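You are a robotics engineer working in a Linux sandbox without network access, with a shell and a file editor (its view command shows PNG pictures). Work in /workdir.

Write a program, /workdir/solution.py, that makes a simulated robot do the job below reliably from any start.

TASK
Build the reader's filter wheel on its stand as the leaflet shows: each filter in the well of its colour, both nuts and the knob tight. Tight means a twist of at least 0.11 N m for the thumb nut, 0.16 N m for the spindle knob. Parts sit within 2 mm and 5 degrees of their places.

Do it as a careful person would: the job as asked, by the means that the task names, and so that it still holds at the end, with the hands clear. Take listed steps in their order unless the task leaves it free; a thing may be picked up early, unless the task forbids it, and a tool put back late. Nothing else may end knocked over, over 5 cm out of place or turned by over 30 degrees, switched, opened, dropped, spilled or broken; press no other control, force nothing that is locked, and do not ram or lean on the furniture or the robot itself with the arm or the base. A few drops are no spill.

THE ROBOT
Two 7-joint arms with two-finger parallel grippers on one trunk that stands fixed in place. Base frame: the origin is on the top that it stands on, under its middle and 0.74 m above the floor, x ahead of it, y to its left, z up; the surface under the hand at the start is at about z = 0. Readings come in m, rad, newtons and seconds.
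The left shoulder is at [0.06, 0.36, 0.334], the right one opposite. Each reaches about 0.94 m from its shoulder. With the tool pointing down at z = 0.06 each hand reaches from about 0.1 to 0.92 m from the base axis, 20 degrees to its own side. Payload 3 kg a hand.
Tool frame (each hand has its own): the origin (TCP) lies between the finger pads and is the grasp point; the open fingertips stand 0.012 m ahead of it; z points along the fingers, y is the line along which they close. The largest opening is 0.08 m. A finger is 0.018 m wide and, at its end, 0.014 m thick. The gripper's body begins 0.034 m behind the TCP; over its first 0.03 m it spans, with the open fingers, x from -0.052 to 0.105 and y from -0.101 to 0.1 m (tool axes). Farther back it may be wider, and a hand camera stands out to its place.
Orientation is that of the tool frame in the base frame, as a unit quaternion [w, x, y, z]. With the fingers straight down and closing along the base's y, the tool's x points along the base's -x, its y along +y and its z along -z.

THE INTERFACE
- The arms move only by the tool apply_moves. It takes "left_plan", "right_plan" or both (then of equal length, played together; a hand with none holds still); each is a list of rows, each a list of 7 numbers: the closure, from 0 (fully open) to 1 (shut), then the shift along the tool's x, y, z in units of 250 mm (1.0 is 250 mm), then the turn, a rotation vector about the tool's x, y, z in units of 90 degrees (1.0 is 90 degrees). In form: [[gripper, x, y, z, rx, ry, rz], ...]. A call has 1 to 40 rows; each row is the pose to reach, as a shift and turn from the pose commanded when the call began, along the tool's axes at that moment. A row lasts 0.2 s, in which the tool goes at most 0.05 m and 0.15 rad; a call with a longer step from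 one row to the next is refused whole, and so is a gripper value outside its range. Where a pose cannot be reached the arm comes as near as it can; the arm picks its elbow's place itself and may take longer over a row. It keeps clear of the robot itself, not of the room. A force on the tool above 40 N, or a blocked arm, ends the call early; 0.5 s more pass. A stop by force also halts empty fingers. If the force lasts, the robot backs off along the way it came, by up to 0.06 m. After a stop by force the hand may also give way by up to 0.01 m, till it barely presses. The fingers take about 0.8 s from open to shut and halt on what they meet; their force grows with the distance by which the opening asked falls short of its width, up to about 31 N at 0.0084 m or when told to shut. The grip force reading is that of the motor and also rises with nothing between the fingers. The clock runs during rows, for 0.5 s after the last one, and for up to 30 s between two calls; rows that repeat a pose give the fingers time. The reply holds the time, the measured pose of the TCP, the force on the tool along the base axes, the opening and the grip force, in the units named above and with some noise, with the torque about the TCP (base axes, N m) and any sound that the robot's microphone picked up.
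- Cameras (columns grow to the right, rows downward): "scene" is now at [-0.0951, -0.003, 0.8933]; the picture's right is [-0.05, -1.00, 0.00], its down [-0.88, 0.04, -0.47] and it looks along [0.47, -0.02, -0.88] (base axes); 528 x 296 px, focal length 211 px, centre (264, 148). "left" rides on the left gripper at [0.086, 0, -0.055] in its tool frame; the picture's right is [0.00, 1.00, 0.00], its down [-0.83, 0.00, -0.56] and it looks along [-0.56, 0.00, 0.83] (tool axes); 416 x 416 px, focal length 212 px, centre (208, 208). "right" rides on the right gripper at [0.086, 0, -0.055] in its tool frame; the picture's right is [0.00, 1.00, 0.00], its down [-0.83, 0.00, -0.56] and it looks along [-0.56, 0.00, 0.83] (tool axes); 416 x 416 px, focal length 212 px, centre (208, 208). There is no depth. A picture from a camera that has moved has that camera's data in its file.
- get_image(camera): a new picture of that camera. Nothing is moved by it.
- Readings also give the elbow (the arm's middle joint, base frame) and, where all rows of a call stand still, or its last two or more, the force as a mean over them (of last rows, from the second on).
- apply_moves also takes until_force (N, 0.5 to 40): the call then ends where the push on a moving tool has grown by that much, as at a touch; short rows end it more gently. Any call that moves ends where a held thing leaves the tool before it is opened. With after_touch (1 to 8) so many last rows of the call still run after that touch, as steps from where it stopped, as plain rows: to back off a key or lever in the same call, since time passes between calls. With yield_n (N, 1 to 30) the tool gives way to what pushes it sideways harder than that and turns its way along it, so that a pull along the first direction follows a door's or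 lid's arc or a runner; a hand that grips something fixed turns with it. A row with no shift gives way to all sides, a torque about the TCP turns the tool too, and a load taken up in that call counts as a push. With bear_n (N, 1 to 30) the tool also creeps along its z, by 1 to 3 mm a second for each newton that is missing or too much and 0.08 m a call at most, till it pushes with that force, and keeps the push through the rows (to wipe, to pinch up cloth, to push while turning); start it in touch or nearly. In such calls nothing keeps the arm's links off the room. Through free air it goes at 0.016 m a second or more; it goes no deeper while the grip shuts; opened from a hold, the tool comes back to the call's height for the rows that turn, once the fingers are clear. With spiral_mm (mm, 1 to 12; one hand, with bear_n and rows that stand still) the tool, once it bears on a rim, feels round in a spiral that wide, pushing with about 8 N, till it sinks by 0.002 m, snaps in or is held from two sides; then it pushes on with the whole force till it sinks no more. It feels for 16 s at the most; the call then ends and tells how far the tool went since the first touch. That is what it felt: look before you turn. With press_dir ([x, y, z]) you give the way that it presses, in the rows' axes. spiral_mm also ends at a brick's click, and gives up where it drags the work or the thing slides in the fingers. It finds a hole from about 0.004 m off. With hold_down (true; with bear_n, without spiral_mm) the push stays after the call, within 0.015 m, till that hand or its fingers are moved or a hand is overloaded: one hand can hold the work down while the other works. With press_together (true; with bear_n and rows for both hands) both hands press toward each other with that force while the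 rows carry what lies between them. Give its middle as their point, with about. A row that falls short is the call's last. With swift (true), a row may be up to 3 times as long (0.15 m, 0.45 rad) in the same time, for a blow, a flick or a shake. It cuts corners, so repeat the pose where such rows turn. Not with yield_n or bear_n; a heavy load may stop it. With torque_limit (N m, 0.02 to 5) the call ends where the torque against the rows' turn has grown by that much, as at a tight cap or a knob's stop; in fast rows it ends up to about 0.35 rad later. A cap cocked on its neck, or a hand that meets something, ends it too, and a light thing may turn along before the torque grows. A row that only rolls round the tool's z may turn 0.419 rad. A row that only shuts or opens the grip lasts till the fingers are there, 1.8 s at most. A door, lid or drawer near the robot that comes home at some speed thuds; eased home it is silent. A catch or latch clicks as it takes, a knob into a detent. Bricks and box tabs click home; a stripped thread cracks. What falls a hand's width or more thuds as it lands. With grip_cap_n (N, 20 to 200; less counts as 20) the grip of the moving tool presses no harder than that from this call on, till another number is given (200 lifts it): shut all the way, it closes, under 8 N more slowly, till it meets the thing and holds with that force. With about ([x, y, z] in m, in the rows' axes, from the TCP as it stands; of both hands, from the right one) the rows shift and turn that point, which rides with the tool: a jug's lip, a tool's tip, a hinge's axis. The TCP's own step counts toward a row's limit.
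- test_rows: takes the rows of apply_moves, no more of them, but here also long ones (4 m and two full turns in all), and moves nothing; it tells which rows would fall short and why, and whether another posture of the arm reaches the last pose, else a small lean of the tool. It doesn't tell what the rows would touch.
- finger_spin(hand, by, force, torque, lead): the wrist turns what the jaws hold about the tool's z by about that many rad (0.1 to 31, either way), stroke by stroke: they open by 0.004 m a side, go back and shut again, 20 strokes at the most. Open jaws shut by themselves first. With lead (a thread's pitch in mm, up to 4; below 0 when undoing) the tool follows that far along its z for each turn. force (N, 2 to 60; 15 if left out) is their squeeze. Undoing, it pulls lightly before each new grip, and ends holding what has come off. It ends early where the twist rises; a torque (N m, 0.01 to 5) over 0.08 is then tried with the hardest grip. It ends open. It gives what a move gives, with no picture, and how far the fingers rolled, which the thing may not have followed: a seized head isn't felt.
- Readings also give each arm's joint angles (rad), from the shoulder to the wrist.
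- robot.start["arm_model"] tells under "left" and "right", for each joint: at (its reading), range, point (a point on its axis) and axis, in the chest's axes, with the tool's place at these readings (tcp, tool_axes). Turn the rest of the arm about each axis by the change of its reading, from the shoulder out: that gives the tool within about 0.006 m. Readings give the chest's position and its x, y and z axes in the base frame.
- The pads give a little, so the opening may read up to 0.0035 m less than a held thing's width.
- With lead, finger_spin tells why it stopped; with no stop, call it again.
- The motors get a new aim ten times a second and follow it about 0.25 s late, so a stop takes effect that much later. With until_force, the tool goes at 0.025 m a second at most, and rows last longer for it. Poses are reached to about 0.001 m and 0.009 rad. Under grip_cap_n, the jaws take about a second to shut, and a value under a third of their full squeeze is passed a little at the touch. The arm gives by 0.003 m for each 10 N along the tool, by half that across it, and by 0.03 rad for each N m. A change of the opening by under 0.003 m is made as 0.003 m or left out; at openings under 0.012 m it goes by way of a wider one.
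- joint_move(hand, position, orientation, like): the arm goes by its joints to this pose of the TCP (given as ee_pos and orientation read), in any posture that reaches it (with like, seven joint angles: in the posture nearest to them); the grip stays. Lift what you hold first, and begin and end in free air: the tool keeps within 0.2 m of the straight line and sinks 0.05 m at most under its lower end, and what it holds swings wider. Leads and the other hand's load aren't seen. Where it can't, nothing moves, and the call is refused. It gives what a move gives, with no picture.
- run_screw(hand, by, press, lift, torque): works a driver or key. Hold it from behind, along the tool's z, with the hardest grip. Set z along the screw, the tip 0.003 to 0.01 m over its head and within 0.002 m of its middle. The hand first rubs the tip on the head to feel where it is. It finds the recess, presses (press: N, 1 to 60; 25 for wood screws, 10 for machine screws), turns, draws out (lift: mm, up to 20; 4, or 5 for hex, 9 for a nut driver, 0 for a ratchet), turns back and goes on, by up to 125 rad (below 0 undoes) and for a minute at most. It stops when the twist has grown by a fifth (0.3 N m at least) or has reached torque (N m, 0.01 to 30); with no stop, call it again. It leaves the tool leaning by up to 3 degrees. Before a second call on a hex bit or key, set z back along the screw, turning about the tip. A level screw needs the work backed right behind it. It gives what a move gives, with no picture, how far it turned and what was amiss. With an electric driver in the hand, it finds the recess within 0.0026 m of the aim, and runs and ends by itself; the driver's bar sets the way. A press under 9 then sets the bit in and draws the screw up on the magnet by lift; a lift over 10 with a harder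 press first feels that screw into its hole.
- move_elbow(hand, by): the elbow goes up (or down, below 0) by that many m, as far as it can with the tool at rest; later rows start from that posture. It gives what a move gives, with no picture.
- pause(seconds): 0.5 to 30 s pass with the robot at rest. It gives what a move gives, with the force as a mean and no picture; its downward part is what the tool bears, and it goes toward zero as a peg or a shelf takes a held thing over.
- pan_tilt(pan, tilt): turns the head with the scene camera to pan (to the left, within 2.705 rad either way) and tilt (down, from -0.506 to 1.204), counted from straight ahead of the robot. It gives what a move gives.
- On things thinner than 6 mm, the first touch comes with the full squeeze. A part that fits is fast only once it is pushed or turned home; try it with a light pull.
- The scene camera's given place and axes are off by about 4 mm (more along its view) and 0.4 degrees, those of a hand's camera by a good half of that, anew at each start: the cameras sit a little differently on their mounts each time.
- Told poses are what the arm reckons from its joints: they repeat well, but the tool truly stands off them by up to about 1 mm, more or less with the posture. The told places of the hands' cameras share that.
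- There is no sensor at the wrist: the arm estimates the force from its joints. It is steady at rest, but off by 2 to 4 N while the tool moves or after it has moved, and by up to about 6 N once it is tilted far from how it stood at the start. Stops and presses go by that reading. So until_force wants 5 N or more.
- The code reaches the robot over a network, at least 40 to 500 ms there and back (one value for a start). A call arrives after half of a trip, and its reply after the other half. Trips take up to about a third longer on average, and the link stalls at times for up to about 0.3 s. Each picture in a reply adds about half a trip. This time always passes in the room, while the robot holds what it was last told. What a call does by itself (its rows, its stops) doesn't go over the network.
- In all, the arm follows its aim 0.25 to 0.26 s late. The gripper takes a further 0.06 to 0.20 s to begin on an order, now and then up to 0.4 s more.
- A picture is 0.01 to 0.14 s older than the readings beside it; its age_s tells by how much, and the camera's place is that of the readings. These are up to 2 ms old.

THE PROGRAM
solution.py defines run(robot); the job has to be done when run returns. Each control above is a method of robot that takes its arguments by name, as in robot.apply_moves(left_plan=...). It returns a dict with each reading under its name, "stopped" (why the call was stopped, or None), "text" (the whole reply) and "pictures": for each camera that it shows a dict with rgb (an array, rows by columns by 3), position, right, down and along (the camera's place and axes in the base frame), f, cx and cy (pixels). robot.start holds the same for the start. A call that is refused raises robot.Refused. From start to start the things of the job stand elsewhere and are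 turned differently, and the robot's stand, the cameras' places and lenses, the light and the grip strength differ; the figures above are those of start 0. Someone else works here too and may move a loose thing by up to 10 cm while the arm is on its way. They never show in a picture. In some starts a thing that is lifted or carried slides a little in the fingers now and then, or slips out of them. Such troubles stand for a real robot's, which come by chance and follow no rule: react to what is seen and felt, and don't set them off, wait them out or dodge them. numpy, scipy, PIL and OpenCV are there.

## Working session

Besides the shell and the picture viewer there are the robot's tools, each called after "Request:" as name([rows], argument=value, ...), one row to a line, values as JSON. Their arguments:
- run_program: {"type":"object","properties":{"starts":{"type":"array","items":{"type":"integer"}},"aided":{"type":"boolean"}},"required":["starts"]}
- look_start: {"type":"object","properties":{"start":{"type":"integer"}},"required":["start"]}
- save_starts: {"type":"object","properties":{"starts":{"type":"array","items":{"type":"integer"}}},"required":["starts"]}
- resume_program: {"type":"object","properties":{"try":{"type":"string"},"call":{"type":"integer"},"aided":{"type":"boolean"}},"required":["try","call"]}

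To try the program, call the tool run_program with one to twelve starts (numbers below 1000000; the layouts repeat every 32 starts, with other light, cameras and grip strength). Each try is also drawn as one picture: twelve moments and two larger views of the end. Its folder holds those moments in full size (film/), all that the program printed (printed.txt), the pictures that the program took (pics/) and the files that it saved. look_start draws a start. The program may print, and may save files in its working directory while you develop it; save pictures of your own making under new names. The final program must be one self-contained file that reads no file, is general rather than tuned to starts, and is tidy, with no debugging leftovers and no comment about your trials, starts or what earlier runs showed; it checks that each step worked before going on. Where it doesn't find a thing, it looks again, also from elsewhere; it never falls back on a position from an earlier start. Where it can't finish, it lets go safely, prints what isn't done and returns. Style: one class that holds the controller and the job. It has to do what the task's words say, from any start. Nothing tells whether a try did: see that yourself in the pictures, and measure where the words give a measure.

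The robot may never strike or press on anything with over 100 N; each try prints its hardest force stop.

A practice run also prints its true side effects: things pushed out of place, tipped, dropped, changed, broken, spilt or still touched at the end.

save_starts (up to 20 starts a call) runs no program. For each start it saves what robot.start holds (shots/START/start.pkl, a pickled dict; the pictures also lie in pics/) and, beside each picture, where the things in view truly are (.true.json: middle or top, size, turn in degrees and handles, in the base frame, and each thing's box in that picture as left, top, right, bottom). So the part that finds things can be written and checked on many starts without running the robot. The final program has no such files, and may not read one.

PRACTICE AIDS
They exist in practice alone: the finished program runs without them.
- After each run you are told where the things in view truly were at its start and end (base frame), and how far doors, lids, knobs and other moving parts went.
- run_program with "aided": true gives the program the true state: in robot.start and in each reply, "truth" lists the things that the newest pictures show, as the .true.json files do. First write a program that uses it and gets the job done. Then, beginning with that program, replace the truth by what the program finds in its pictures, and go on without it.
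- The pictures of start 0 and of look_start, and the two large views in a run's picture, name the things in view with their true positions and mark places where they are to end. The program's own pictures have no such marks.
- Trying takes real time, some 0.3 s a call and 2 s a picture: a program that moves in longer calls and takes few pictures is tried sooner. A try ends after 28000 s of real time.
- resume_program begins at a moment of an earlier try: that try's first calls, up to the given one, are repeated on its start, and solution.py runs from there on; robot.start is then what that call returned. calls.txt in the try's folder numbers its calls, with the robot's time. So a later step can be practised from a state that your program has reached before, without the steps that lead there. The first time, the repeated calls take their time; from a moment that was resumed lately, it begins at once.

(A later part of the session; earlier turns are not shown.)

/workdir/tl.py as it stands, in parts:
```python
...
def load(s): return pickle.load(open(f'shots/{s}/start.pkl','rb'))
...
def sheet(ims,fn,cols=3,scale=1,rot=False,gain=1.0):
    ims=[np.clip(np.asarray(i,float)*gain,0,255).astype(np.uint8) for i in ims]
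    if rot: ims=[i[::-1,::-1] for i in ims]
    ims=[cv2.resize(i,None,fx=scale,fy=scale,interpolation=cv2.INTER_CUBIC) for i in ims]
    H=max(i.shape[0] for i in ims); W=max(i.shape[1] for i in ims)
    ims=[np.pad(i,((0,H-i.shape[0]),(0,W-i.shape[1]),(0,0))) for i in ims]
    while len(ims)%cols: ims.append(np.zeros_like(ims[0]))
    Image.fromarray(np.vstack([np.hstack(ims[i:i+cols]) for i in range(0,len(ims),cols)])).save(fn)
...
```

Request:
run_program(starts=[0], aided=true)

```text
start 0: the program ran to its end; ended at 156 s after 96 calls; force stops 0; side effects: none; picture: runs/005_start0/film.png
truly, at the start (base frame, m): filter wheel middle [0.262, 0.15, 0.017], turned 157.0 degrees; optical filter middle [0.191, -0.1, 0.007], turned 121.0 degrees; optical filter middle [0.423, -0.268, 0.007], turned -132.0 degrees; optical filter middle [0.198, -0.247, 0.007], turned 71.0 degrees; optical filter middle [0.453, -0.189, 0.007], turned 47.0 degrees; optical filter middle [0.244, -0.454, 0.007], turned -144.0 degrees; optical filter middle [0.429, -0.36, 0.007], turned 171.0 degrees; optical filter middle [0.199, -0.339, 0.007], turned 50.0 degrees; optical filter middle [0.461, -0.093, 0.007], turned -24.0 degrees; retaining plate middle [0.535, 0.355, 0.008], turned 68.0 degrees; drive pulley middle [0.548, -0.372, 0.007], turned -92.0 degrees; thumb nut middle [0.424, 0.087, 0.007], turned -12.0 degrees; thumb nut middle [0.469, -0.003, 0.007], turned -77.0 degrees; spindle knob middle [0.414, -0.476, 0.01], turned -120.0 degrees; filter holder middle [0.305, -0.28, 0.004], turned -90.0 degrees; leaflet middle [0.617, -0.042, 0.133], turned -88.0 degrees
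truly, at the end (base frame, m): filter wheel middle [0.262, 0.15, 0.017], turned 157.0 degrees; optical filter middle [0.191, -0.1, 0.007], turned 121.0 degrees; optical filter middle [0.423, -0.268, 0.007], turned -132.0 degrees; optical filter middle [0.198, -0.247, 0.007], turned 71.0 degrees; optical filter middle [0.244, -0.454, 0.007], turned -144.0 degrees; optical filter middle [0.429, -0.36, 0.007], turned 171.0 degrees; optical filter middle [0.199, -0.339, 0.007], turned 50.0 degrees; retaining plate middle [0.535, 0.355, 0.008], turned 68.0 degrees; drive pulley middle [0.548, -0.372, 0.007], turned -92.0 degrees; thumb nut middle [0.424, 0.087, 0.007], turned -12.0 degrees; thumb nut middle [0.469, -0.003, 0.007], turned -77.0 degrees; spindle knob middle [0.414, -0.476, 0.01], turned -120.0 degrees; filter holder middle [0.305, -0.28, 0.004], turned -90.0 degrees; leaflet middle [0.617, -0.042, 0.133], turned -88.0 degrees
2  -0.1   3.03  5.55 -1.36] [-0.3, -0.8, -0.1]
STOP stopped in row 11 (right hand): the force on the tool changed by as much as was asked; the commanded pose now lies on the row's line, as far along as the tool got
off right [ 0.44 -0.14  0.  ] [-0.   -0.    0.01]
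table [ 439.9 -140.4   12.6] [-0.1, -1.5, 1.5] 2.8000000000000043
t: 36.1
left_ee_pos: [0.4802, 0.3597, 0.3196]
left_orientation: [0.002, 0.002, 1.0, -0.002]
left_force: [0.3, 1.7, 1.0]
left_wrist_torque: [-0.21, 0.14, -0.06]
left_grip_width: 0.0799
left_gripper_force: 0.0
left_joint angles: [0.005, -0.374, -0.005, 2.499, 0.002, 1.012, -0.003]
left_elbow: [0.021, 0.361, 0.6579]
right_ee_pos: [0.4399, -0.1404, 0.0126]
right_orientation: [0.0, -0.001, 1.0, -0.002]
right_force: [-0.1, -1.5, 1.5]
right_wrist_torque: [0.16, -0.14, 0.02]
right_grip_width: 0.0247
right_gripper_force: 0.0
right_joint angles: [0.616, 0.438, -0.061, 2.543, 0.14, 0.166, 0.421]
right_elbow: [0.2331, -0.244, 0.585]
right joints allow a turn about the tool's z of: [2.443, -5.061]
chest position: [0.0002, -0.0002, 0.3342]
chest axes: [[1.0, 0.0, 0.0], [0.0, 1.0, 0.0], [0.0, 0.0, 1.0]]
head pan, tilt: [-0.045, 1.08]
stopped in row 11 (right hand): the force on the tool changed by as much as was asked; the commanded pose now lies on the row's line, as far along as the tool got
spindle at tool x 0.026 0.045 [354.8 -99.9  42.7] [-0.3, -0.3, -0.6] False
spindle at tool x 0.022 0.045 [ 351.8 -100.4   41.7] [0.7, 0.4, 1.5] False
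spindle at tool x 0.03 0.045 [359.6 -99.9  41.9] [-0.8, -1.2, 2.5] False
spindle at tool x 0.036 0.04 [365.5 -94.7  42.3] [0.0, -1.6, 0.6] False
spindle at tool x 0.045 0.03 [374.5 -85.5  42.3] [0.0, 0.6, 0.7] False
spindle at tool x -0.022 0.045 [307.8 -99.9  42.3] [-0.2, -0.4, 0.7] False
spindle at tool x -0.026 0.045 [ 303.2 -100.1   42.3] [1.0, 0.3, 2.1] False
spindle at tool x -0.03 0.045 [299.5 -99.6  42.4] [1.7, 0.3, 0.8] False
spindle at tool x -0.036 0.04 [293.5 -94.8  42.6] [0.1, 0.6, 0.0] False
spindle at tool x -0.045 0.03 [284.6 -84.8  42.1] [1.0, 0.4, 0.4] False
STOP stopped in row 8 (right hand): the force on the tool changed by as much as was asked; the commanded pose now lies on the row's line, as far along as the tool got
off right [ 0.33 -0.11  0.04] [-0.    0.    0.01]
spindle at tool x 0.0 0.052 [ 329.4 -106.6   54. ] [0.5, 0.0, -0.5] True
spindle at tool x 0.063 0 [392.2 -54.8  41.8] [1.7, -0.8, 0.8] False
spindle at tool x 0.086 0 [415.1 -55.   42.1] [1.2, -0.2, 1.2] False
dict_keys([])
```

```bash
cd /workdir; cat $(ls -d runs/* | tail -1)/printed.txt | grep -v '^off\|^left_\|^chest' | cut -c1-250
```

```text
jm [-0.2 -0.2 -0.2 -2.  -2.   2. ]
  it [-0.2  0.  -0.2  0.   0.   2. ] [1.7, -2.5, -0.2]
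  it [ 0.7  0.   0.7  0.   0.  -6. ] [2.4, -1.1, -0.8]
  it [0.3 0.  0.3 0.  0.  2. ] [2.0, -2.2, 0.5]
  it [-0.8  0.1 -0.8  0.   0.   2. ] [2.6, -0.4, 0.7]
  pause [-0.7  0.1 -0.7  0.   0.   2. ]
  down [ 0.   0.3 -0.5  0.   0.   2. ] [2.4, -0.5, 2.2]
  down [-0.1  0.1  0.6  0.   0.   2. ] [2.1, 0.2, 1.1]
  down [-0.1  0.1  0.5  0.   0.  -8. ] [1.5, -0.8, 1.3]
jm [-0.1   0.2   0.3   1.56  4.19  1.47]
  it [-0.2   0.1   0.1   1.26 -4.29  1.47] [1.7, -1.8, -0.8]
  it [-0.2   0.2   0.2   2.63 -5.75  1.47] [1.7, -1.8, -0.9]
  it [ 0.7  -0.3  -0.8  -6.92  4.49 -1.36] [2.6, -1.5, -0.1]
  it [ 0.1  -0.6   0.3   2.93  2.73 -1.36] [1.2, -1.3, -0.7]
  pause [-0.4  -0.5   0.4   1.56  4.19 -1.36]
  down [ 0.8   0.1  -0.1   1.26 -4.29  1.47] [0.1, -1.8, 0.0]
  down [-0.3   0.2  -0.    1.26 -4.29  1.47] [-0.3, -0.7, -0.4]
  down [-0.2   0.2  -0.1   3.03  5.55 -1.36] [-0.3, -0.8, -0.1]
STOP stopped in row 11 (right hand): the force on the tool changed by as much as was asked; the commanded pose now lies on the row's line, as far along as the tool got
table [ 439.9 -140.4   12.6] [-0.1, -1.5, 1.5] 2.8000000000000043
t: 36.1
right_ee_pos: [0.4399, -0.1404, 0.0126]
right_orientation: [0.0, -0.001, 1.0, -0.002]
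right_force: [-0.1, -1.5, 1.5]
right_wrist_torque: [0.16, -0.14, 0.02]
right_grip_width: 0.0247
right_gripper_force: 0.0
right_joint angles: [0.616, 0.438, -0.061, 2.543, 0.14, 0.166, 0.421]
right_elbow: [0.2331, -0.244, 0.585]
right joints allow a turn about the tool's z of: [2.443, -5.061]
head pan, tilt: [-0.045, 1.08]
stopped in row 11 (right hand): the force on the tool changed by as much as was asked; the commanded pose now lies on the row's line, as far along as the tool got
spindle at tool x 0.026 0.045 [354.8 -99.9  42.7] [-0.3, -0.3, -0.6] False
spindle at tool x 0.022 0.045 [ 351.8 -100.4   41.7] [0.7, 0.4, 1.5] False
spindle at tool x 0.03 0.045 [359.6 -99.9  41.9] [-0.8, -1.2, 2.5] False
spindle at tool x 0.036 0.04 [365.5 -94.7  42.3] [0.0, -1.6, 0.6] False
spindle at tool x 0.045 0.03 [374.5 -85.5  42.3] [0.0, 0.6, 0.7] False
spindle at tool x -0.022 0.045 [307.8 -99.9  42.3] [-0.2, -0.4, 0.7] False
spindle at tool x -0.026 0.045 [ 303.2 -100.1   42.3] [1.0, 0.3, 2.1] False
spindle at tool x -0.03 0.045 [299.5 -99.6  42.4] [1.7, 0.3, 0.8] False
spindle at tool x -0.036 0.04 [293.5 -94.8  42.6] [0.1, 0.6, 0.0] False
spindle at tool x -0.045 0.03 [284.6 -84.8  42.1] [1.0, 0.4, 0.4] False
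STOP stopped in row 8 (right hand): the force on the tool changed by as much as was asked; the commanded pose now lies on the row's line, as far along as the tool got
spindle at tool x 0.0 0.052 [ 329.4 -106.6   54. ] [0.5, 0.0, -0.5] True
spindle at tool x 0.063 0 [392.2 -54.8  41.8] [1.7, -0.8, 0.8] False
spindle at tool x 0.086 0 [415.1 -55.   42.1] [1.2, -0.2, 1.2] False
dict_keys([])
```

```bash
cd /workdir; python3 -c "
from tl import *
P=pickle.load(open('runs/005_start0/pics.pkl','rb'))
print([(i,p['name']) for i,p in enumerate(P)])
ims=[]
for p in P[:8]:
    im=np.clip(p['rgb']*1.7,0,255).astype(np.uint8).copy(); ims.append(im)
sheet(ims,'v/b.png',4,1)
"
```

```text
[(0, 'mast'), (1, 'mast'), (2, 'mast'), (3, 'leaf'), (4, 'leaf'), (5, 'leaf'), (6, 'leaf'), (7, 'leaf'), (8, 'scene')]
```

View /workdir/v/b.png

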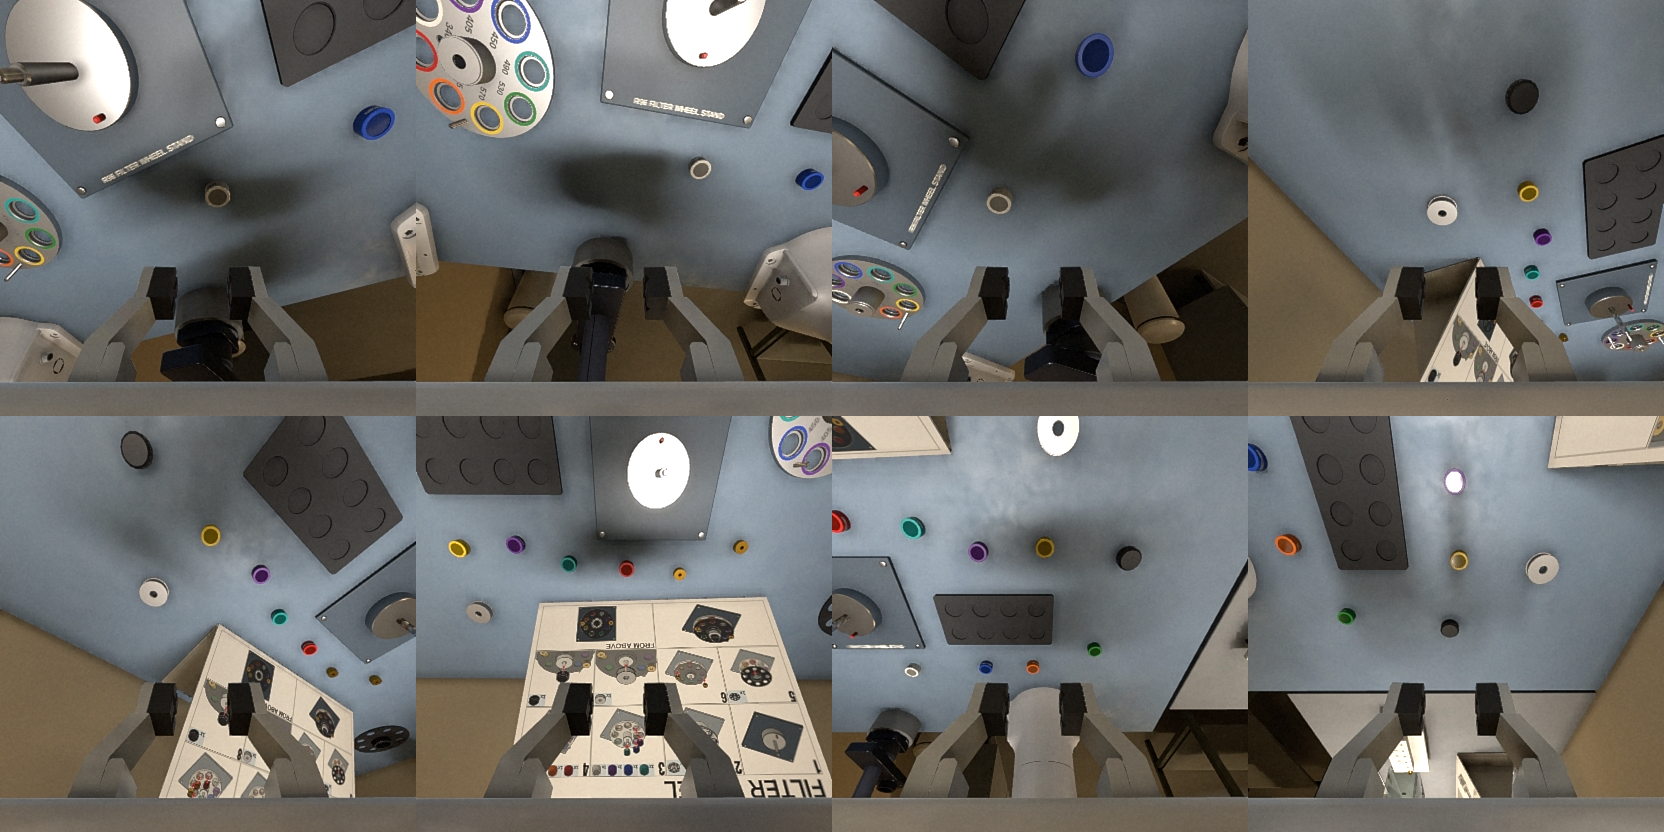

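```bash
cd /workdir; ls; ls dev runs; cat dev/base.py; cat dev/ik.py; cat tl.py
```

```text
dev
pics
runs
shots
solution.py
start0
tl.py
v
dev:
base.py
ik.py
kin.py
m1.py
m2.py
m3.py
m4.py
meas.py
s.pkl
w.pkl

runs:
002_start1
003_start0
004_start0
005_start0
import numpy as np, cv2, pickle, time
from scipy.spatial.transform import Rotation as Rot
DOWN=np.array([[-1.,0,0],[0,1,0],[0,0,-1]])
CAM_P=np.array([0.086,0,-0.055]); CAM_A=np.array([-0.5622,0,0.827])
def Rz(a): return Rot.from_rotvec([0,0,a]).as_matrix()
def Ry(a): return Rot.from_rotvec([0,a,0]).as_matrix()
class B:
    def __init__(s,robot):
        s.r=robot; s.last=robot.start; s.g={'left':0.,'right':0.}; s.n=0; s.pics=[]
    def pose(s,h):
        q=s.last[h+'_orientation']
        return np.array(s.last[h+'_ee_pos']),Rot.from_quat([q[1],q[2],q[3],q[0]]).as_matrix()
    def rows(s,h,p,R,step=0.04,astep=0.12,g=None):
        p0,R0=s.pose(h); R=R0 if R is None else R
        d=R0.T@(np.array(p)-p0); w=Rot.from_matrix(R0.T@R).as_rotvec()
        n=int(max(1,np.ceil(np.linalg.norm(d)/step),np.ceil(np.linalg.norm(w)/astep)))
        if g is not None: s.g[h]=g
        return [[s.g[h],*(d*k/n/0.25),*(w*k/n/(np.pi/2))] for k in range(1,n+1)]
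    def go(s,h,p,R=None,step=0.04,astep=0.12,g=None,**kw):
        while True:
            rows=s.rows(h,p,R,step,astep,g)
            s.last=s.r.apply_moves(**{h+'_plan':[[float(x) for x in r] for r in rows[:40]]},**kw)
            if s.last['stopped']: print('STOP',s.last['stopped']); break
            if len(rows)<=40: break
        e=s.pose(h)[0]-p
        if np.linalg.norm(e)>0.002: print('off',h,np.round(p,4),np.round(e,4))
        return s.last
    def shot(s,c,name):
        rep=s.r.get_image(camera=c); pic=rep['pictures'][c]
        s.pics.append(dict(pic,name=name,cam=c,truth=rep.get('truth'),pose=s.pose(c) if c!='scene' else None))
        pickle.dump(s.pics,open('pics.pkl','wb'))
        return pic
    def look(s,h,target,dist,yaw=0,pitch=0,name=''):
        R=Rz(yaw)@Ry(pitch)@DOWN
        p=np.array(target)-R@CAM_A*dist-R@CAM_P
        s.go(h,p,R); return s.shot(h,name)
def wrap(a): return (a+np.pi)%(2*np.pi)-np.pi
def turn_between(a,b,ax): return np.arctan2(np.cross(a,b)@ax,a@b)
LIM=np.array([[-2.86234, 2.86234], [-1.72788, 1.72788], [-2.86234, 2.86234], [0.10472, 3.03687], [-2.86234, 2.86234], [-0.57596, 3.12414], [-3.64774, 2.07694]])
def ik(hand,p,yaw,swing,branch=1):
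    S=np.array([0.06,0.36 if hand=='left' else -0.36,0.3342]); Z=np.array([0,0,1.])
    az=np.arctan2(p[1]-S[1],p[0]-S[0]); psi=az+swing
    h=np.array([np.cos(psi),np.sin(psi),0]); W=np.asarray(p)+0.207*Z-0.088*h
    d=np.linalg.norm(W-S); u=(W-S)/d
    L1,L2=np.hypot(.0825,.316),np.hypot(.0825,.384); a1,a2=np.arctan2(.0825,.316),np.arctan2(.0825,.384)
    c=(d*d-L1*L1-L2*L2)/(2*L1*L2)
    if abs(c)>1: return None
    g=np.arccos(c); q4=g+a1+a2; A=a1+np.arctan2(L2*np.sin(g),L1+L2*np.cos(g)); beta=q4-A
    m=np.hypot(u@h,u[2])
    if np.cos(beta)>m: return None
    t=np.arctan2(-u[2],u@h)+branch*np.arccos(np.cos(beta)/m)
    a5=np.cos(t)*h-np.sin(t)*Z; v=(a5-u*np.cos(beta))/np.sin(beta)
    a3=u*np.cos(A)-v*np.sin(A); n4=np.cross(u,v); n6=np.cross(Z,h)
    best=None
    for sg in (1,-1):
        q1=np.arctan2(sg*a3[1],sg*a3[0]); q3=turn_between(np.array([-np.sin(q1),np.cos(q1),0]),n4,a3)
        if best is None or abs(q3)<abs(best[2]): best=(q1,sg*np.arccos(a3[2]),q3)
    q=np.array([*best,q4,turn_between(n4,n6,a5),turn_between(a5,-Z,n6),psi-yaw])
    if hand=='left': q[[0,2,4,6]]*=-1
    q[6]=wrap(q[6]+0.785)-0.785
    E=S+0.316*a3+0.0825*np.cross(n4,a3)
    return q,E,W
def posture(hand,p,yaw,show=False):
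    best=None
    for br in (1,-1):
      for sw in np.arange(-3.1,3.11,0.1):
        r=ik(hand,p,yaw,sw,br)
        if r is None: continue
        q,E,W=r; m=np.minimum(q-LIM[:,0],LIM[:,1]-q).min()
        if m<0.02: continue
        if show: print('    ',br,round(sw,1),q,E,W)
        c=abs(sw)+10*max(0,0.12-m)+30*max(0,E[1]-0.42)+30*max(0,0.25-np.hypot(E[0]+0.05,E[1]))+10*max(0,0.35-E[2])
        if best is None or c<best[0]: best=(c,sw,q,E)
    return best
import pickle,json,numpy as np,cv2
from PIL import Image
def load(s): return pickle.load(open(f'shots/{s}/start.pkl','rb'))
def truth(s): 
    out={}
    for c in ['scene','left','right']:
        for t in json.load(open(f'shots/{s}/pics/000_{c}.true.json'))['things']:
            out[(t['name'],tuple(t['centre']))]=t
    return list(out.values())
def sheet(ims,fn,cols=3,scale=1,rot=False,gain=1.0):
    ims=[np.clip(np.asarray(i,float)*gain,0,255).astype(np.uint8) for i in ims]
    if rot: ims=[i[::-1,::-1] for i in ims]
    ims=[cv2.resize(i,None,fx=scale,fy=scale,interpolation=cv2.INTER_CUBIC) for i in ims]
    H=max(i.shape[0] for i in ims); W=max(i.shape[1] for i in ims)
    ims=[np.pad(i,((0,H-i.shape[0]),(0,W-i.shape[1]),(0,0))) for i in ims]
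    while len(ims)%cols: ims.append(np.zeros_like(ims[0]))
    Image.fromarray(np.vstack([np.hstack(ims[i:i+cols]) for i in range(0,len(ims),cols)])).save(fn)
def ray(p,u,v,z=0):
    d=p['along']+p['right']*(u-p['cx'])/p['f']+p['down']*(v-p['cy'])/p['f']
    return p['position']+d*(z-p['position'][2])/d[2]
def proj(p,X):
    d=np.asarray(X)-p['position']; w=d@p['along']
    return np.stack([p['cx']+p['f']*(d@p['right'])/w,p['cy']+p['f']*(d@p['down'])/w],-1)
def rect(p,x0,x1,y0,y1,z=0,res=0.002,img=None):
    xs=np.arange(x1,x0,-res); ys=np.arange(y1,y0,-res)
    X=np.stack([*np.meshgrid(xs,ys,indexing='ij'),np.full((len(xs),len(ys)),z)],-1)
    uv=(proj(p,X)-0.5).astype(np.float32)
    return cv2.remap(p['rgb'] if img is None else img,uv[...,0],uv[...,1],cv2.INTER_CUBIC)
```

```bash
cd /workdir; cat dev/meas.py; cat solution.py; cat shots/0/pics/*scene.true.json | head -c 5000
```

```text
import sys; sys.path.insert(0,'/workdir')
from tl import *
from scipy.optimize import least_squares
from scipy.spatial.transform import Rotation as Rot
np.set_printoptions(precision=3,suppress=True,linewidth=170)
def corr(p,c):
    A=np.stack([p['right'],p['down'],p['along']],1); q=dict(p)
    q['position']=p['position']+A@c[:3]*1e-3; A=A@Rot.from_rotvec(c[3:6]*1e-3).as_matrix()
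    q['right'],q['down'],q['along']=A.T; return q
def circ(c,r,cam,part='all',n=48):
    c=np.array(c,float); v=cam[:2]-c[:2]; a0=np.arctan2(v[1],v[0])
    a={'all':np.linspace(0,2*np.pi,n,endpoint=False),'near':a0+np.linspace(-1.1,1.1,n),'far':a0+np.pi+np.linspace(-1.4,1.4,n)}[part]
    e=np.stack([np.cos(a),np.sin(a),0*a],1); return c+r*e,np.stack([-np.sin(a),np.cos(a),0*a],1)
def sides(c,r,z0,z1,cam,n=8):
    v=cam[:2]-np.array(c[:2]); a0=np.arctan2(v[1],v[0]); d=np.arccos(min(1,r/np.linalg.norm(v)))
    P=np.array([[c[0]+r*np.cos(a),c[1]+r*np.sin(a),z] for a in (a0-d,a0+d) for z in np.linspace(z0,z1,n)])
    return P,np.tile([0,0,1.],(len(P),1))
def line(a,b,n=20):
    a=np.array(a,float);b=np.array(b,float); return a+np.linspace(0.05,0.95,n)[:,None]*(b-a),np.tile((b-a)/np.linalg.norm(b-a),(n,1))
def edges(p,P,T,reach):
    uv=proj(p,P)-0.5; t=proj(p,P+T*1e-4)-0.5-uv; t/=np.linalg.norm(t,axis=1)[:,None]; n=np.stack([-t[:,1],t[:,0]],1)
    s=np.arange(-reach-1,reach+1.01,0.25); S=0
    for k in (-1,0,1):
        g=(uv[:,None]+n[:,None]*s[None,:,None]+t[:,None]*k).astype(np.float32)
        S=S+cv2.remap(p['f32'],g[...,0],g[...,1],cv2.INTER_CUBIC)/3
    G=np.linalg.norm(S[:,4:]-S[:,:-4],axis=2); s=s[2:-2]
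    k=(G*np.exp(-0.5*(s/reach)**2))[:,1:-1].argmax(1)+1; i=np.arange(len(P))
    for _ in range(2): k=np.clip(k+(G[i,k+1]>G[i,k])*1-(G[i,k-1]>G[i,k])*1,1,len(s)-2)
    a,b,c=G[i,k-1],G[i,k],G[i,k+1]; off=s[k]+0.25*np.clip(0.5*(a-c)/np.minimum(a-2*b+c,-1e-6),-1,1)
    ok=(b>4)&(b>=a)&(b>=c)&(uv.min(1)>4)&(uv[:,0]<412)&(uv[:,1]<378)&~((uv[:,1]>262)&(np.abs(uv[:,0]-208)>68))
    return uv+0.5+n*off[:,None],n,ok
def bundle(pics,model,par,free,cal,fitcal,reaches=(6,4,3,2,2,1.5)):
    for p in pics: p['f32']=cv2.GaussianBlur(p['rgb'].astype(np.float32),(0,0),0.6)
    def unpack(x):
        d=dict(par); d.update(zip(free,x)); return d,(x[len(free):] if fitcal else cal)
    x=np.array([par[k] for k in free]+(list(cal) if fitcal else []),float)
    def pts(d,p):
        L=model(d,p['position']*1000); return np.vstack([l[0] for l in L])/1000,np.vstack([l[1] for l in L])
    for reach in reaches:
        d,c=unpack(x); obs=[edges(corr(p,c),*pts(d,p),reach) for p in pics]
        def res(x):
            d,c=unpack(x); return np.concatenate([((proj(corr(p,c),pts(d,p)[0])-u)*n).sum(1)[ok] for p,(u,n,ok) in zip(pics,obs)]+[np.array(c)/[10,10,10,10,10,10]*fitcal])
        r=least_squares(res,x,loss='cauchy',f_scale=max(0.3,reach/5),diff_step=None,max_nfev=8); x=r.x
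    d,c=unpack(x); print('n',len(r.fun),'med',np.median(abs(r.fun)).round(3),{k:round(float(d[k]),2) for k in free},np.array(c))
    return d,np.array(c)
def draw(p,c,L,sc=4,box=None,gain=1.6):
    im=cv2.resize(np.clip(p['rgb']*float(gain),0,255).astype(np.uint8),None,fx=sc,fy=sc,interpolation=cv2.INTER_CUBIC); U=[]
    for P,T in L:
        uv=proj(corr(p,c),P/1000)*sc-0.5; U.append(uv)
        for u in uv: cv2.circle(im,(int(round(u[0])),int(round(u[1]))),1,(0,255,0),-1)
    U=np.vstack(U); a=np.maximum(U.min(0)-30,0).astype(int); b=(U.max(0)+30).astype(int)
    return im[a[1]:b[1],a[0]:b[0]][::-1,::-1]
import numpy as np, cv2, pickle, time
from scipy.spatial.transform import Rotation as Rot
DOWN=np.array([[-1.,0,0],[0,1,0],[0,0,-1]])
CAM_P=np.array([0.086,0,-0.055]); CAM_A=np.array([-0.5622,0,0.827])
def Rz(a): return Rot.from_rotvec([0,0,a]).as_matrix()
def Ry(a): return Rot.from_rotvec([0,a,0]).as_matrix()
class B:
    def __init__(s,robot):
        s.r=robot; s.last=robot.start; s.g={'left':0.,'right':0.}; s.n=0; s.pics=[]
    def pose(s,h):
        q=s.last[h+'_orientation']
        return np.array(s.last[h+'_ee_pos']),Rot.from_quat([q[1],q[2],q[3],q[0]]).as_matrix()
    def rows(s,h,p,R,step=0.04,astep=0.12,g=None):
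        p0,R0=s.pose(h); R=R0 if R is None else R
        d=R0.T@(np.array(p)-p0); w=Rot.from_matrix(R0.T@R).as_rotvec()
        n=int(max(1,np.ceil(np.linalg.norm(d)/step),np.ceil(np.linalg.norm(w)/astep)))
        if g is not None: s.g[h]=g
        return [[s.g[h],*(d*k/n/0.25),*(w*k/n/(np.pi/2))] for k in range(1,n+1)]
    def go(s,h,p,R=None,step=0.04,astep=0.12,g=None,**kw):
        while True:
            rows=s.rows(h,p,R,step,astep,g)
            s.last=s.r.apply_moves(**{h+'_plan':[[float(x) for x in r] for r in rows[:40]]},**kw)
            if s.last['stopped']: print('STOP',s.last['stopped']); break
            if len(rows)<=40: break
        e=s.pose(h)[0]-p
        if np.linalg.norm(e)>0.002: print('off',h,np.round(p,4),np.round(e,4))
        return s.last
    def shot(s,c,name):
        rep=s.r.get_image(camera=c); pic=rep['pictures'][c]
        s.pics.append(dict(pic,name=name,cam=c,truth=rep.get('truth'),pose=s.pose(c) if c!='scene' else None))
        pickle.dump(s.pics,open('pics.pkl','wb'))
        return pic
    def look(s,h,target,dist,yaw=0,pitch=0,name=''):
        R=Rz(yaw)@Ry(pitch)@DOWN
        p=np.array(target)-R@CAM_A*dist-R@CAM_P
        s.go(h,p,R); return s.shot(h,name)
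def wrap(a): return (a+np.pi)%(2*np.pi)-np.pi
def turn_between(a,b,ax): return np.arctan2(np.cross(a,b)@ax,a@b)
LIM=np.array([[-2.86234, 2.86234], [-1.72788, 1.72788], [-2.86234, 2.86234], [0.10472, 3.03687], [-2.86234, 2.86234], [-0.57596, 3.12414], [-3.64774, 2.07694]])
def ik(hand,p,yaw,swing,branch=1):
    S=np.array([0.06,0.36 if hand=='left' else -0.36,0.3342]); Z=np.array([0,0,1.])
    az=np.arctan2(p[1]-S[1],p[0]-S[0]); psi=az+swing
    h=np.array([np.cos(psi),np.sin(psi),0]); W=np.asarray(p)+0.207*Z-0.088*h
    d=np.linalg.norm(W-S); u=(W-S)/d
    L1,L2=np.hypot(.0825,.316),np.hypot(.0825,.384); a1,a2=np.arctan2(.0825,.316),np.arctan2(.0825,.384)
    c=(d*d-L1*L1-L2*L2)/(2*L1*L2)
    if abs(c)>1: return None
    g=np.arccos(c); q4=g+a1+a2; A=a1+np.arctan2(L2*np.sin(g),L1+L2*np.cos(g)); beta=q4-A
    m=np.hypot(u@h,u[2])
    if np.cos(beta)>m: return None
    t=np.arctan2(-u[2],u@h)+branch*np.arccos(np.cos(beta)/m)
    a5=np.cos(t)*h-np.sin(t)*Z; v=(a5-u*np.cos(beta))/np.sin(beta)
    a3=u*np.cos(A)-v*np.sin(A); n4=np.cross(u,v); n6=np.cross(Z,h)
    best=None
    for sg in (1,-1):
        q1=np.arctan2(sg*a3[1],sg*a3[0]); q3=turn_between(np.array([-np.sin(q1),np.cos(q1),0]),n4,a3)
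        if best is None or abs(q3)<abs(best[2]): best=(q1,sg*np.arccos(a3[2]),q3)
    q=np.array([*best,q4,turn_between(n4,n6,a5),turn_between(a5,-Z,n6),psi-yaw])
    if hand=='left': q[[0,2,4,6]]*=-1
    q[6]=wrap(q[6]+0.785)-0.785
    E=S+0.316*a3+0.0825*np.cross(n4,a3)
    return q,E,W
def posture(hand,p,yaw,show=False):
    best=None
    for br in (1,-1):
      for sw in np.arange(-3.1,3.11,0.1):
        r=ik(hand,p,yaw,sw,br)
        if r is None: continue
        q,E,W=r; m=np.minimum(q-LIM[:,0],LIM[:,1]-q).min()
        if m<0.02: continue
        if show: print('    ',br,round(sw,1),q,E,W)
        c=abs(sw)+10*max(0,0.12-m)+30*max(0,E[1]-0.42)+30*max(0,0.25-np.hypot(E[0]+0.05,E[1]))+10*max(0,0.35-E[2])
        if best is None or c<best[0]: best=(c,sw,q,E)
    return best
np.set_printoptions(precision=2,suppress=True,linewidth=170)
def quat(R):
    q=Rot.from_matrix(R).as_quat(); return [float(q[3]),*map(float,q[:3])]
def jm(b,h,p,yaw,q=None):
    p=np.array(p,float)
    if q is None: q=posture(h,p,yaw)[2]
    try: b.last=b.r.joint_move(hand=h,position=[float(x) for x in p],orientation=quat(Rz(yaw)@DOWN),like=[float(x) for x in q])
    except b.r.Refused as e: print('REFUSED',h,p,yaw,q,e); return False
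    return True
def err(b,h,p,R):
    P,Q=b.pose(h); return np.r_[(P-p)*1000,Rot.from_matrix(Q@R.T).as_rotvec()*1000]
def run(robot):
    b=B(robot); h='right'
    jm(b,'left',[0.48,0.36,0.32],0)
    jm(b,h,[0.4,-0.2,0.15],0)
    S=np.array([0.3295,-0.055,0])
    for y in (0,1.5):
        p=S+[0,0,0.14]; R=Rz(y)@DOWN; jm(b,h,p,y); print('jm',err(b,h,p,R))
        for k in range(4): b.go(h,p,R); print('  it',err(b,h,p,R),b.last[h+'_force'])
        b.last=robot.pause(seconds=2); print('  pause',err(b,h,p,R))
        p=p-[0,0,0.03]
        for k in range(3): b.go(h,p,R,step=0.005); print('  down',err(b,h,p,R),b.last[h+'_force'])
    jm(b,h,S+[0,0,0.14],0)
    b.go(h,S+[0,-0.13,0.14],DOWN); b.go(h,[0.44,-0.14,0.03],DOWN,g=0.7)
    t=b.last['t']
    b.go(h,[0.44,-0.14,0.0],DOWN,step=0.002,until_force=6); print('table',b.pose(h)[0]*1000,b.last[h+'_force'],b.last['t']-t); print(b.last['text'])
    b.go(h,[0.44,-0.14,0.14],DOWN,g=0.68)
    for dx,dy in [(0.026,0.045),(0.022,0.045),(0.03,0.045),(0.036,0.04),(0.045,0.03),(-0.022,0.045),(-0.026,0.045),(-0.03,0.045),(-0.036,0.04),(-0.045,0.03),(0.0,0.052),(0.063,0),(0.086,0)]:
        p=S+[dx,-dy,0.12]; b.go(h,p,DOWN); b.go(h,p-[0,0,0.055],DOWN)
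        b.go(h,p-[0,0,0.078],DOWN,step=0.002,until_force=6); print('spindle at tool x',dx,dy,b.pose(h)[0]*1000,b.last[h+'_force'],bool(b.last['stopped']))
        b.go(h,p,DOWN)
    b.g[h]=0
    for p,y in (([0.22,-0.1,0.14],2.7),([0.2,0.0,0.2],3.3),([0.18,-0.15,0.14],2.2)):
        if jm(b,h,p,y): b.shot(h,'mast')
    jm(b,h,[0.4,-0.35,0.2],0)
    for p,y in (([0.5,-0.45,0.2],1.2),([0.45,-0.35,0.25],0.7),([0.42,-0.1,0.3],0),([0.42,-0.35,0.25],3.14),([0.42,-0.35,0.25],-1.57)):
        if jm(b,h,p,y): b.shot(h,'leaf')
    b.last=robot.pan_tilt(pan=0,tilt=1.15); print(b.last['pictures'].keys()); b.shot('scene','scene')
{"time_s": 0.0, "things": [{"name": "filter wheel", "centre": [0.262, 0.15, 0.017], "size": [0.144, 0.144, 0.034], "yaw": 157.0, "tilt": 0, "foot_top_z": [0.0, 0.034], "box": [210, 158, 243, 189]}, {"name": "optical filter", "centre": [0.191, -0.1, 0.007], "size": [0.025, 0.025, 0.014], "yaw": 121.0, "tilt": 0, "foot_top_z": [0.0, 0.014], "box": [281, 183, 287, 190]}, {"name": "optical filter", "centre": [0.423, -0.268, 0.007], "size": [0.025, 0.025, 0.014], "yaw": -132.0, "tilt": 0, "foot_top_z": [0.0, 0.014]}, {"name": "optical filter", "centre": [0.198, -0.247, 0.007], "size": [0.025, 0.025, 0.014], "yaw": 71.0, "tilt": 0, "foot_top_z": [0.0, 0.014], "box": [314, 180, 320, 187]}, {"name": "optical filter", "centre": [0.453, -0.189, 0.007], "size": [0.025, 0.025, 0.014], "yaw": 47.0, "tilt": 0, "foot_top_z": [0.0, 0.014]}, {"name": "optical filter", "centre": [0.244, -0.454, 0.007], "size": [0.025, 0.025, 0.014], "yaw": -144.0, "tilt": 0, "foot_top_z": [0.0, 0.014], "box": [358, 169, 365, 175]}, {"name": "optical filter", "centre": [0.429, -0.36, 0.007], "size": [0.025, 0.025, 0.014], "yaw": 171.0, "tilt": 0, "foot_top_z": [0.0, 0.014]}, {"name": "optical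 filter", "centre": [0.199, -0.339, 0.007], "size": [0.025, 0.025, 0.014], "yaw": 50.0, "tilt": 0, "foot_top_z": [0.0, 0.014], "box": [335, 179, 341, 186]}, {"name": "optical filter", "centre": [0.461, -0.093, 0.007], "size": [0.025, 0.025, 0.014], "yaw": -24.0, "tilt": 0, "foot_top_z": [0.0, 0.014]}, {"name": "retaining plate", "centre": [0.535, 0.355, 0.008], "size": [0.144, 0.144, 0.015], "yaw": 68.0, "tilt": 0, "foot_top_z": [0.0, 0.015], "box": [174, 113, 203, 137]}, {"name": "drive pulley", "centre": [0.548, -0.372, 0.007], "size": [0.043, 0.043, 0.014], "yaw": -92.0, "tilt": 0, "foot_top_z": [0.0, 0.014], "box": [326, 114, 335, 122]}, {"name": "thumb nut", "centre": [0.424, 0.087, 0.007], "size": [0.02, 0.02, 0.014], "yaw": -12.0, "tilt": 0, "foot_top_z": [0.0, 0.014]}, {"name": "thumb nut", "centre": [0.469, -0.003, 0.007], "size": [0.02, 0.02, 0.014], "yaw": -77.0, "tilt": 0, "foot_top_z": [0.0, 0.014]}, {"name": "spindle knob", "centre": [0.414, -0.476, 0.01], "size": [0.032, 0.032, 0.019], "yaw": -120.0, "tilt": 0, "foot_top_z": [0.0, 0.019], "box": [353, 136, 361, 142]}, {"name": "filter holder", "centre": [0.305, -0.28, 0.004], "size": [0.19, 0.1, 0.007], "yaw": -90.0, "tilt": 0, "foot_top_z": [0.0, 0.007], "box": [299, 151, 343, 172]}, {"name": "leaflet", "centre": [0.617, -0.042, 0.133], "size": [0.42, 0.193, 0.265], "yaw": -88.0, "tilt": 0, "foot_top_z": [0.0, 0.265], "box": [217, 59, 313, 127]}]}
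```

View /workdir/start0/pics/000_scene.png

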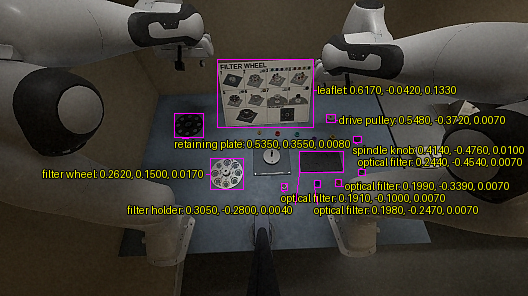

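```bash
cd /workdir; python3 - <<'E'
from tl import *
for r in ('003','004','005'):
    P=pickle.load(open(f'runs/{r}_start0/pics.pkl','rb'))
    print(r,[(i,p['name'],p['cam']) for i,p in enumerate(P)])
P=pickle.load(open('runs/005_start0/pics.pkl','rb'))
sheet([p['rgb'] for p in P[:8]],'v/a.png',cols=4,scale=1,rot=True,gain=1.5)
P=pickle.load(open('runs/003_start0/pics.pkl','rb'))
sheet([p['rgb'] for p in P[:12]],'v/b.png',cols=4,scale=1,rot=True,gain=1.5)
E
ls v
```

```text
003 [(0, 'leaf', 'right'), (1, 'leaf', 'right'), (2, 'leaf', 'right'), (3, 'leaf', 'right'), (4, 'leaf', 'right'), (5, 'leaf', 'right'), (6, 'leaf', 'right'), (7, 'leaf', 'right'), (8, 'leaf', 'right'), (9, 'leaf', 'right'), (10, 'leaf', 'right'), (11, 'scene', 'scene'), (12, 'stand', 'right'), (13, 'stand', 'right'), (14, 'stand', 'right'), (15, 'drive pulley', 'right'), (16, 'spindle knob', 'right'), (17, 'thumb nut', 'right'), (18, 'optical filter', 'right'), (19, 'filter wheel', 'left'), (20, 'filter wheel', 'left'), (21, 'filter wheel', 'left'), (22, 'retaining plate', 'left'), (23, 'retaining plate', 'left'), (24, 'retaining plate', 'left')]
004 [(0, 'stand', 'right'), (1, 'stand', 'right'), (2, 'stand', 'right'), (3, 'stand', 'right'), (4, 'stand', 'right'), (5, 'stand', 'right'), (6, 'stand', 'right'), (7, 'stand', 'right'), (8, 'stand', 'right'), (9, 'stand', 'right'), (10, 'stand', 'right'), (11, 'stand', 'right'), (12, 'stand', 'right'), (13, 'wheel', 'right'), (14, 'wheel', 'right'), (15, 'wheel', 'right'), (16, 'wheel', 'right'), (17, 'wheel', 'right'), (18, 'wheel', 'right'), (19, 'wheel', 'right'), (20, 'wheel', 'right'), (21, 'wheel', 'right'), (22, 'wheel', 'right'), (23, 'survey', 'right'), (24, 'grip', 'right'), (25, 'grip', 'right'), (26, 'grip', 'right'), (27, 'grip', 'right'),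 (28, 'grip', 'right'), (29, 'grip', 'right'), (30, 'grip', 'right'), (31, 'near', 'right'), (32, 'near', 'right'), (33, 'near', 'right'), (34, 'plate', 'left'), (35, 'plate', 'left'), (36, 'plate', 'left'), (37, 'plate', 'left'), (38, 'plate', 'left'), (39, 'plate', 'left'), (40, 'plate', 'left'), (41, 'plate', 'left'), (42, 'stand', 'left'), (43, 'stand', 'left'), (44, 'stand', 'left'), (45, 'stand', 'left'), (46, 'stand', 'left'), (47, 'stand', 'left')]
005 [(0, 'mast', 'right'), (1, 'mast', 'right'), (2, 'mast', 'right'), (3, 'leaf', 'right'), (4, 'leaf', 'right'), (5, 'leaf', 'right'), (6, 'leaf', 'right'), (7, 'leaf', 'right'), (8, 'scene', 'scene')]
a.png
b.png
c.png
d.png
s0.png
scenes.png
```

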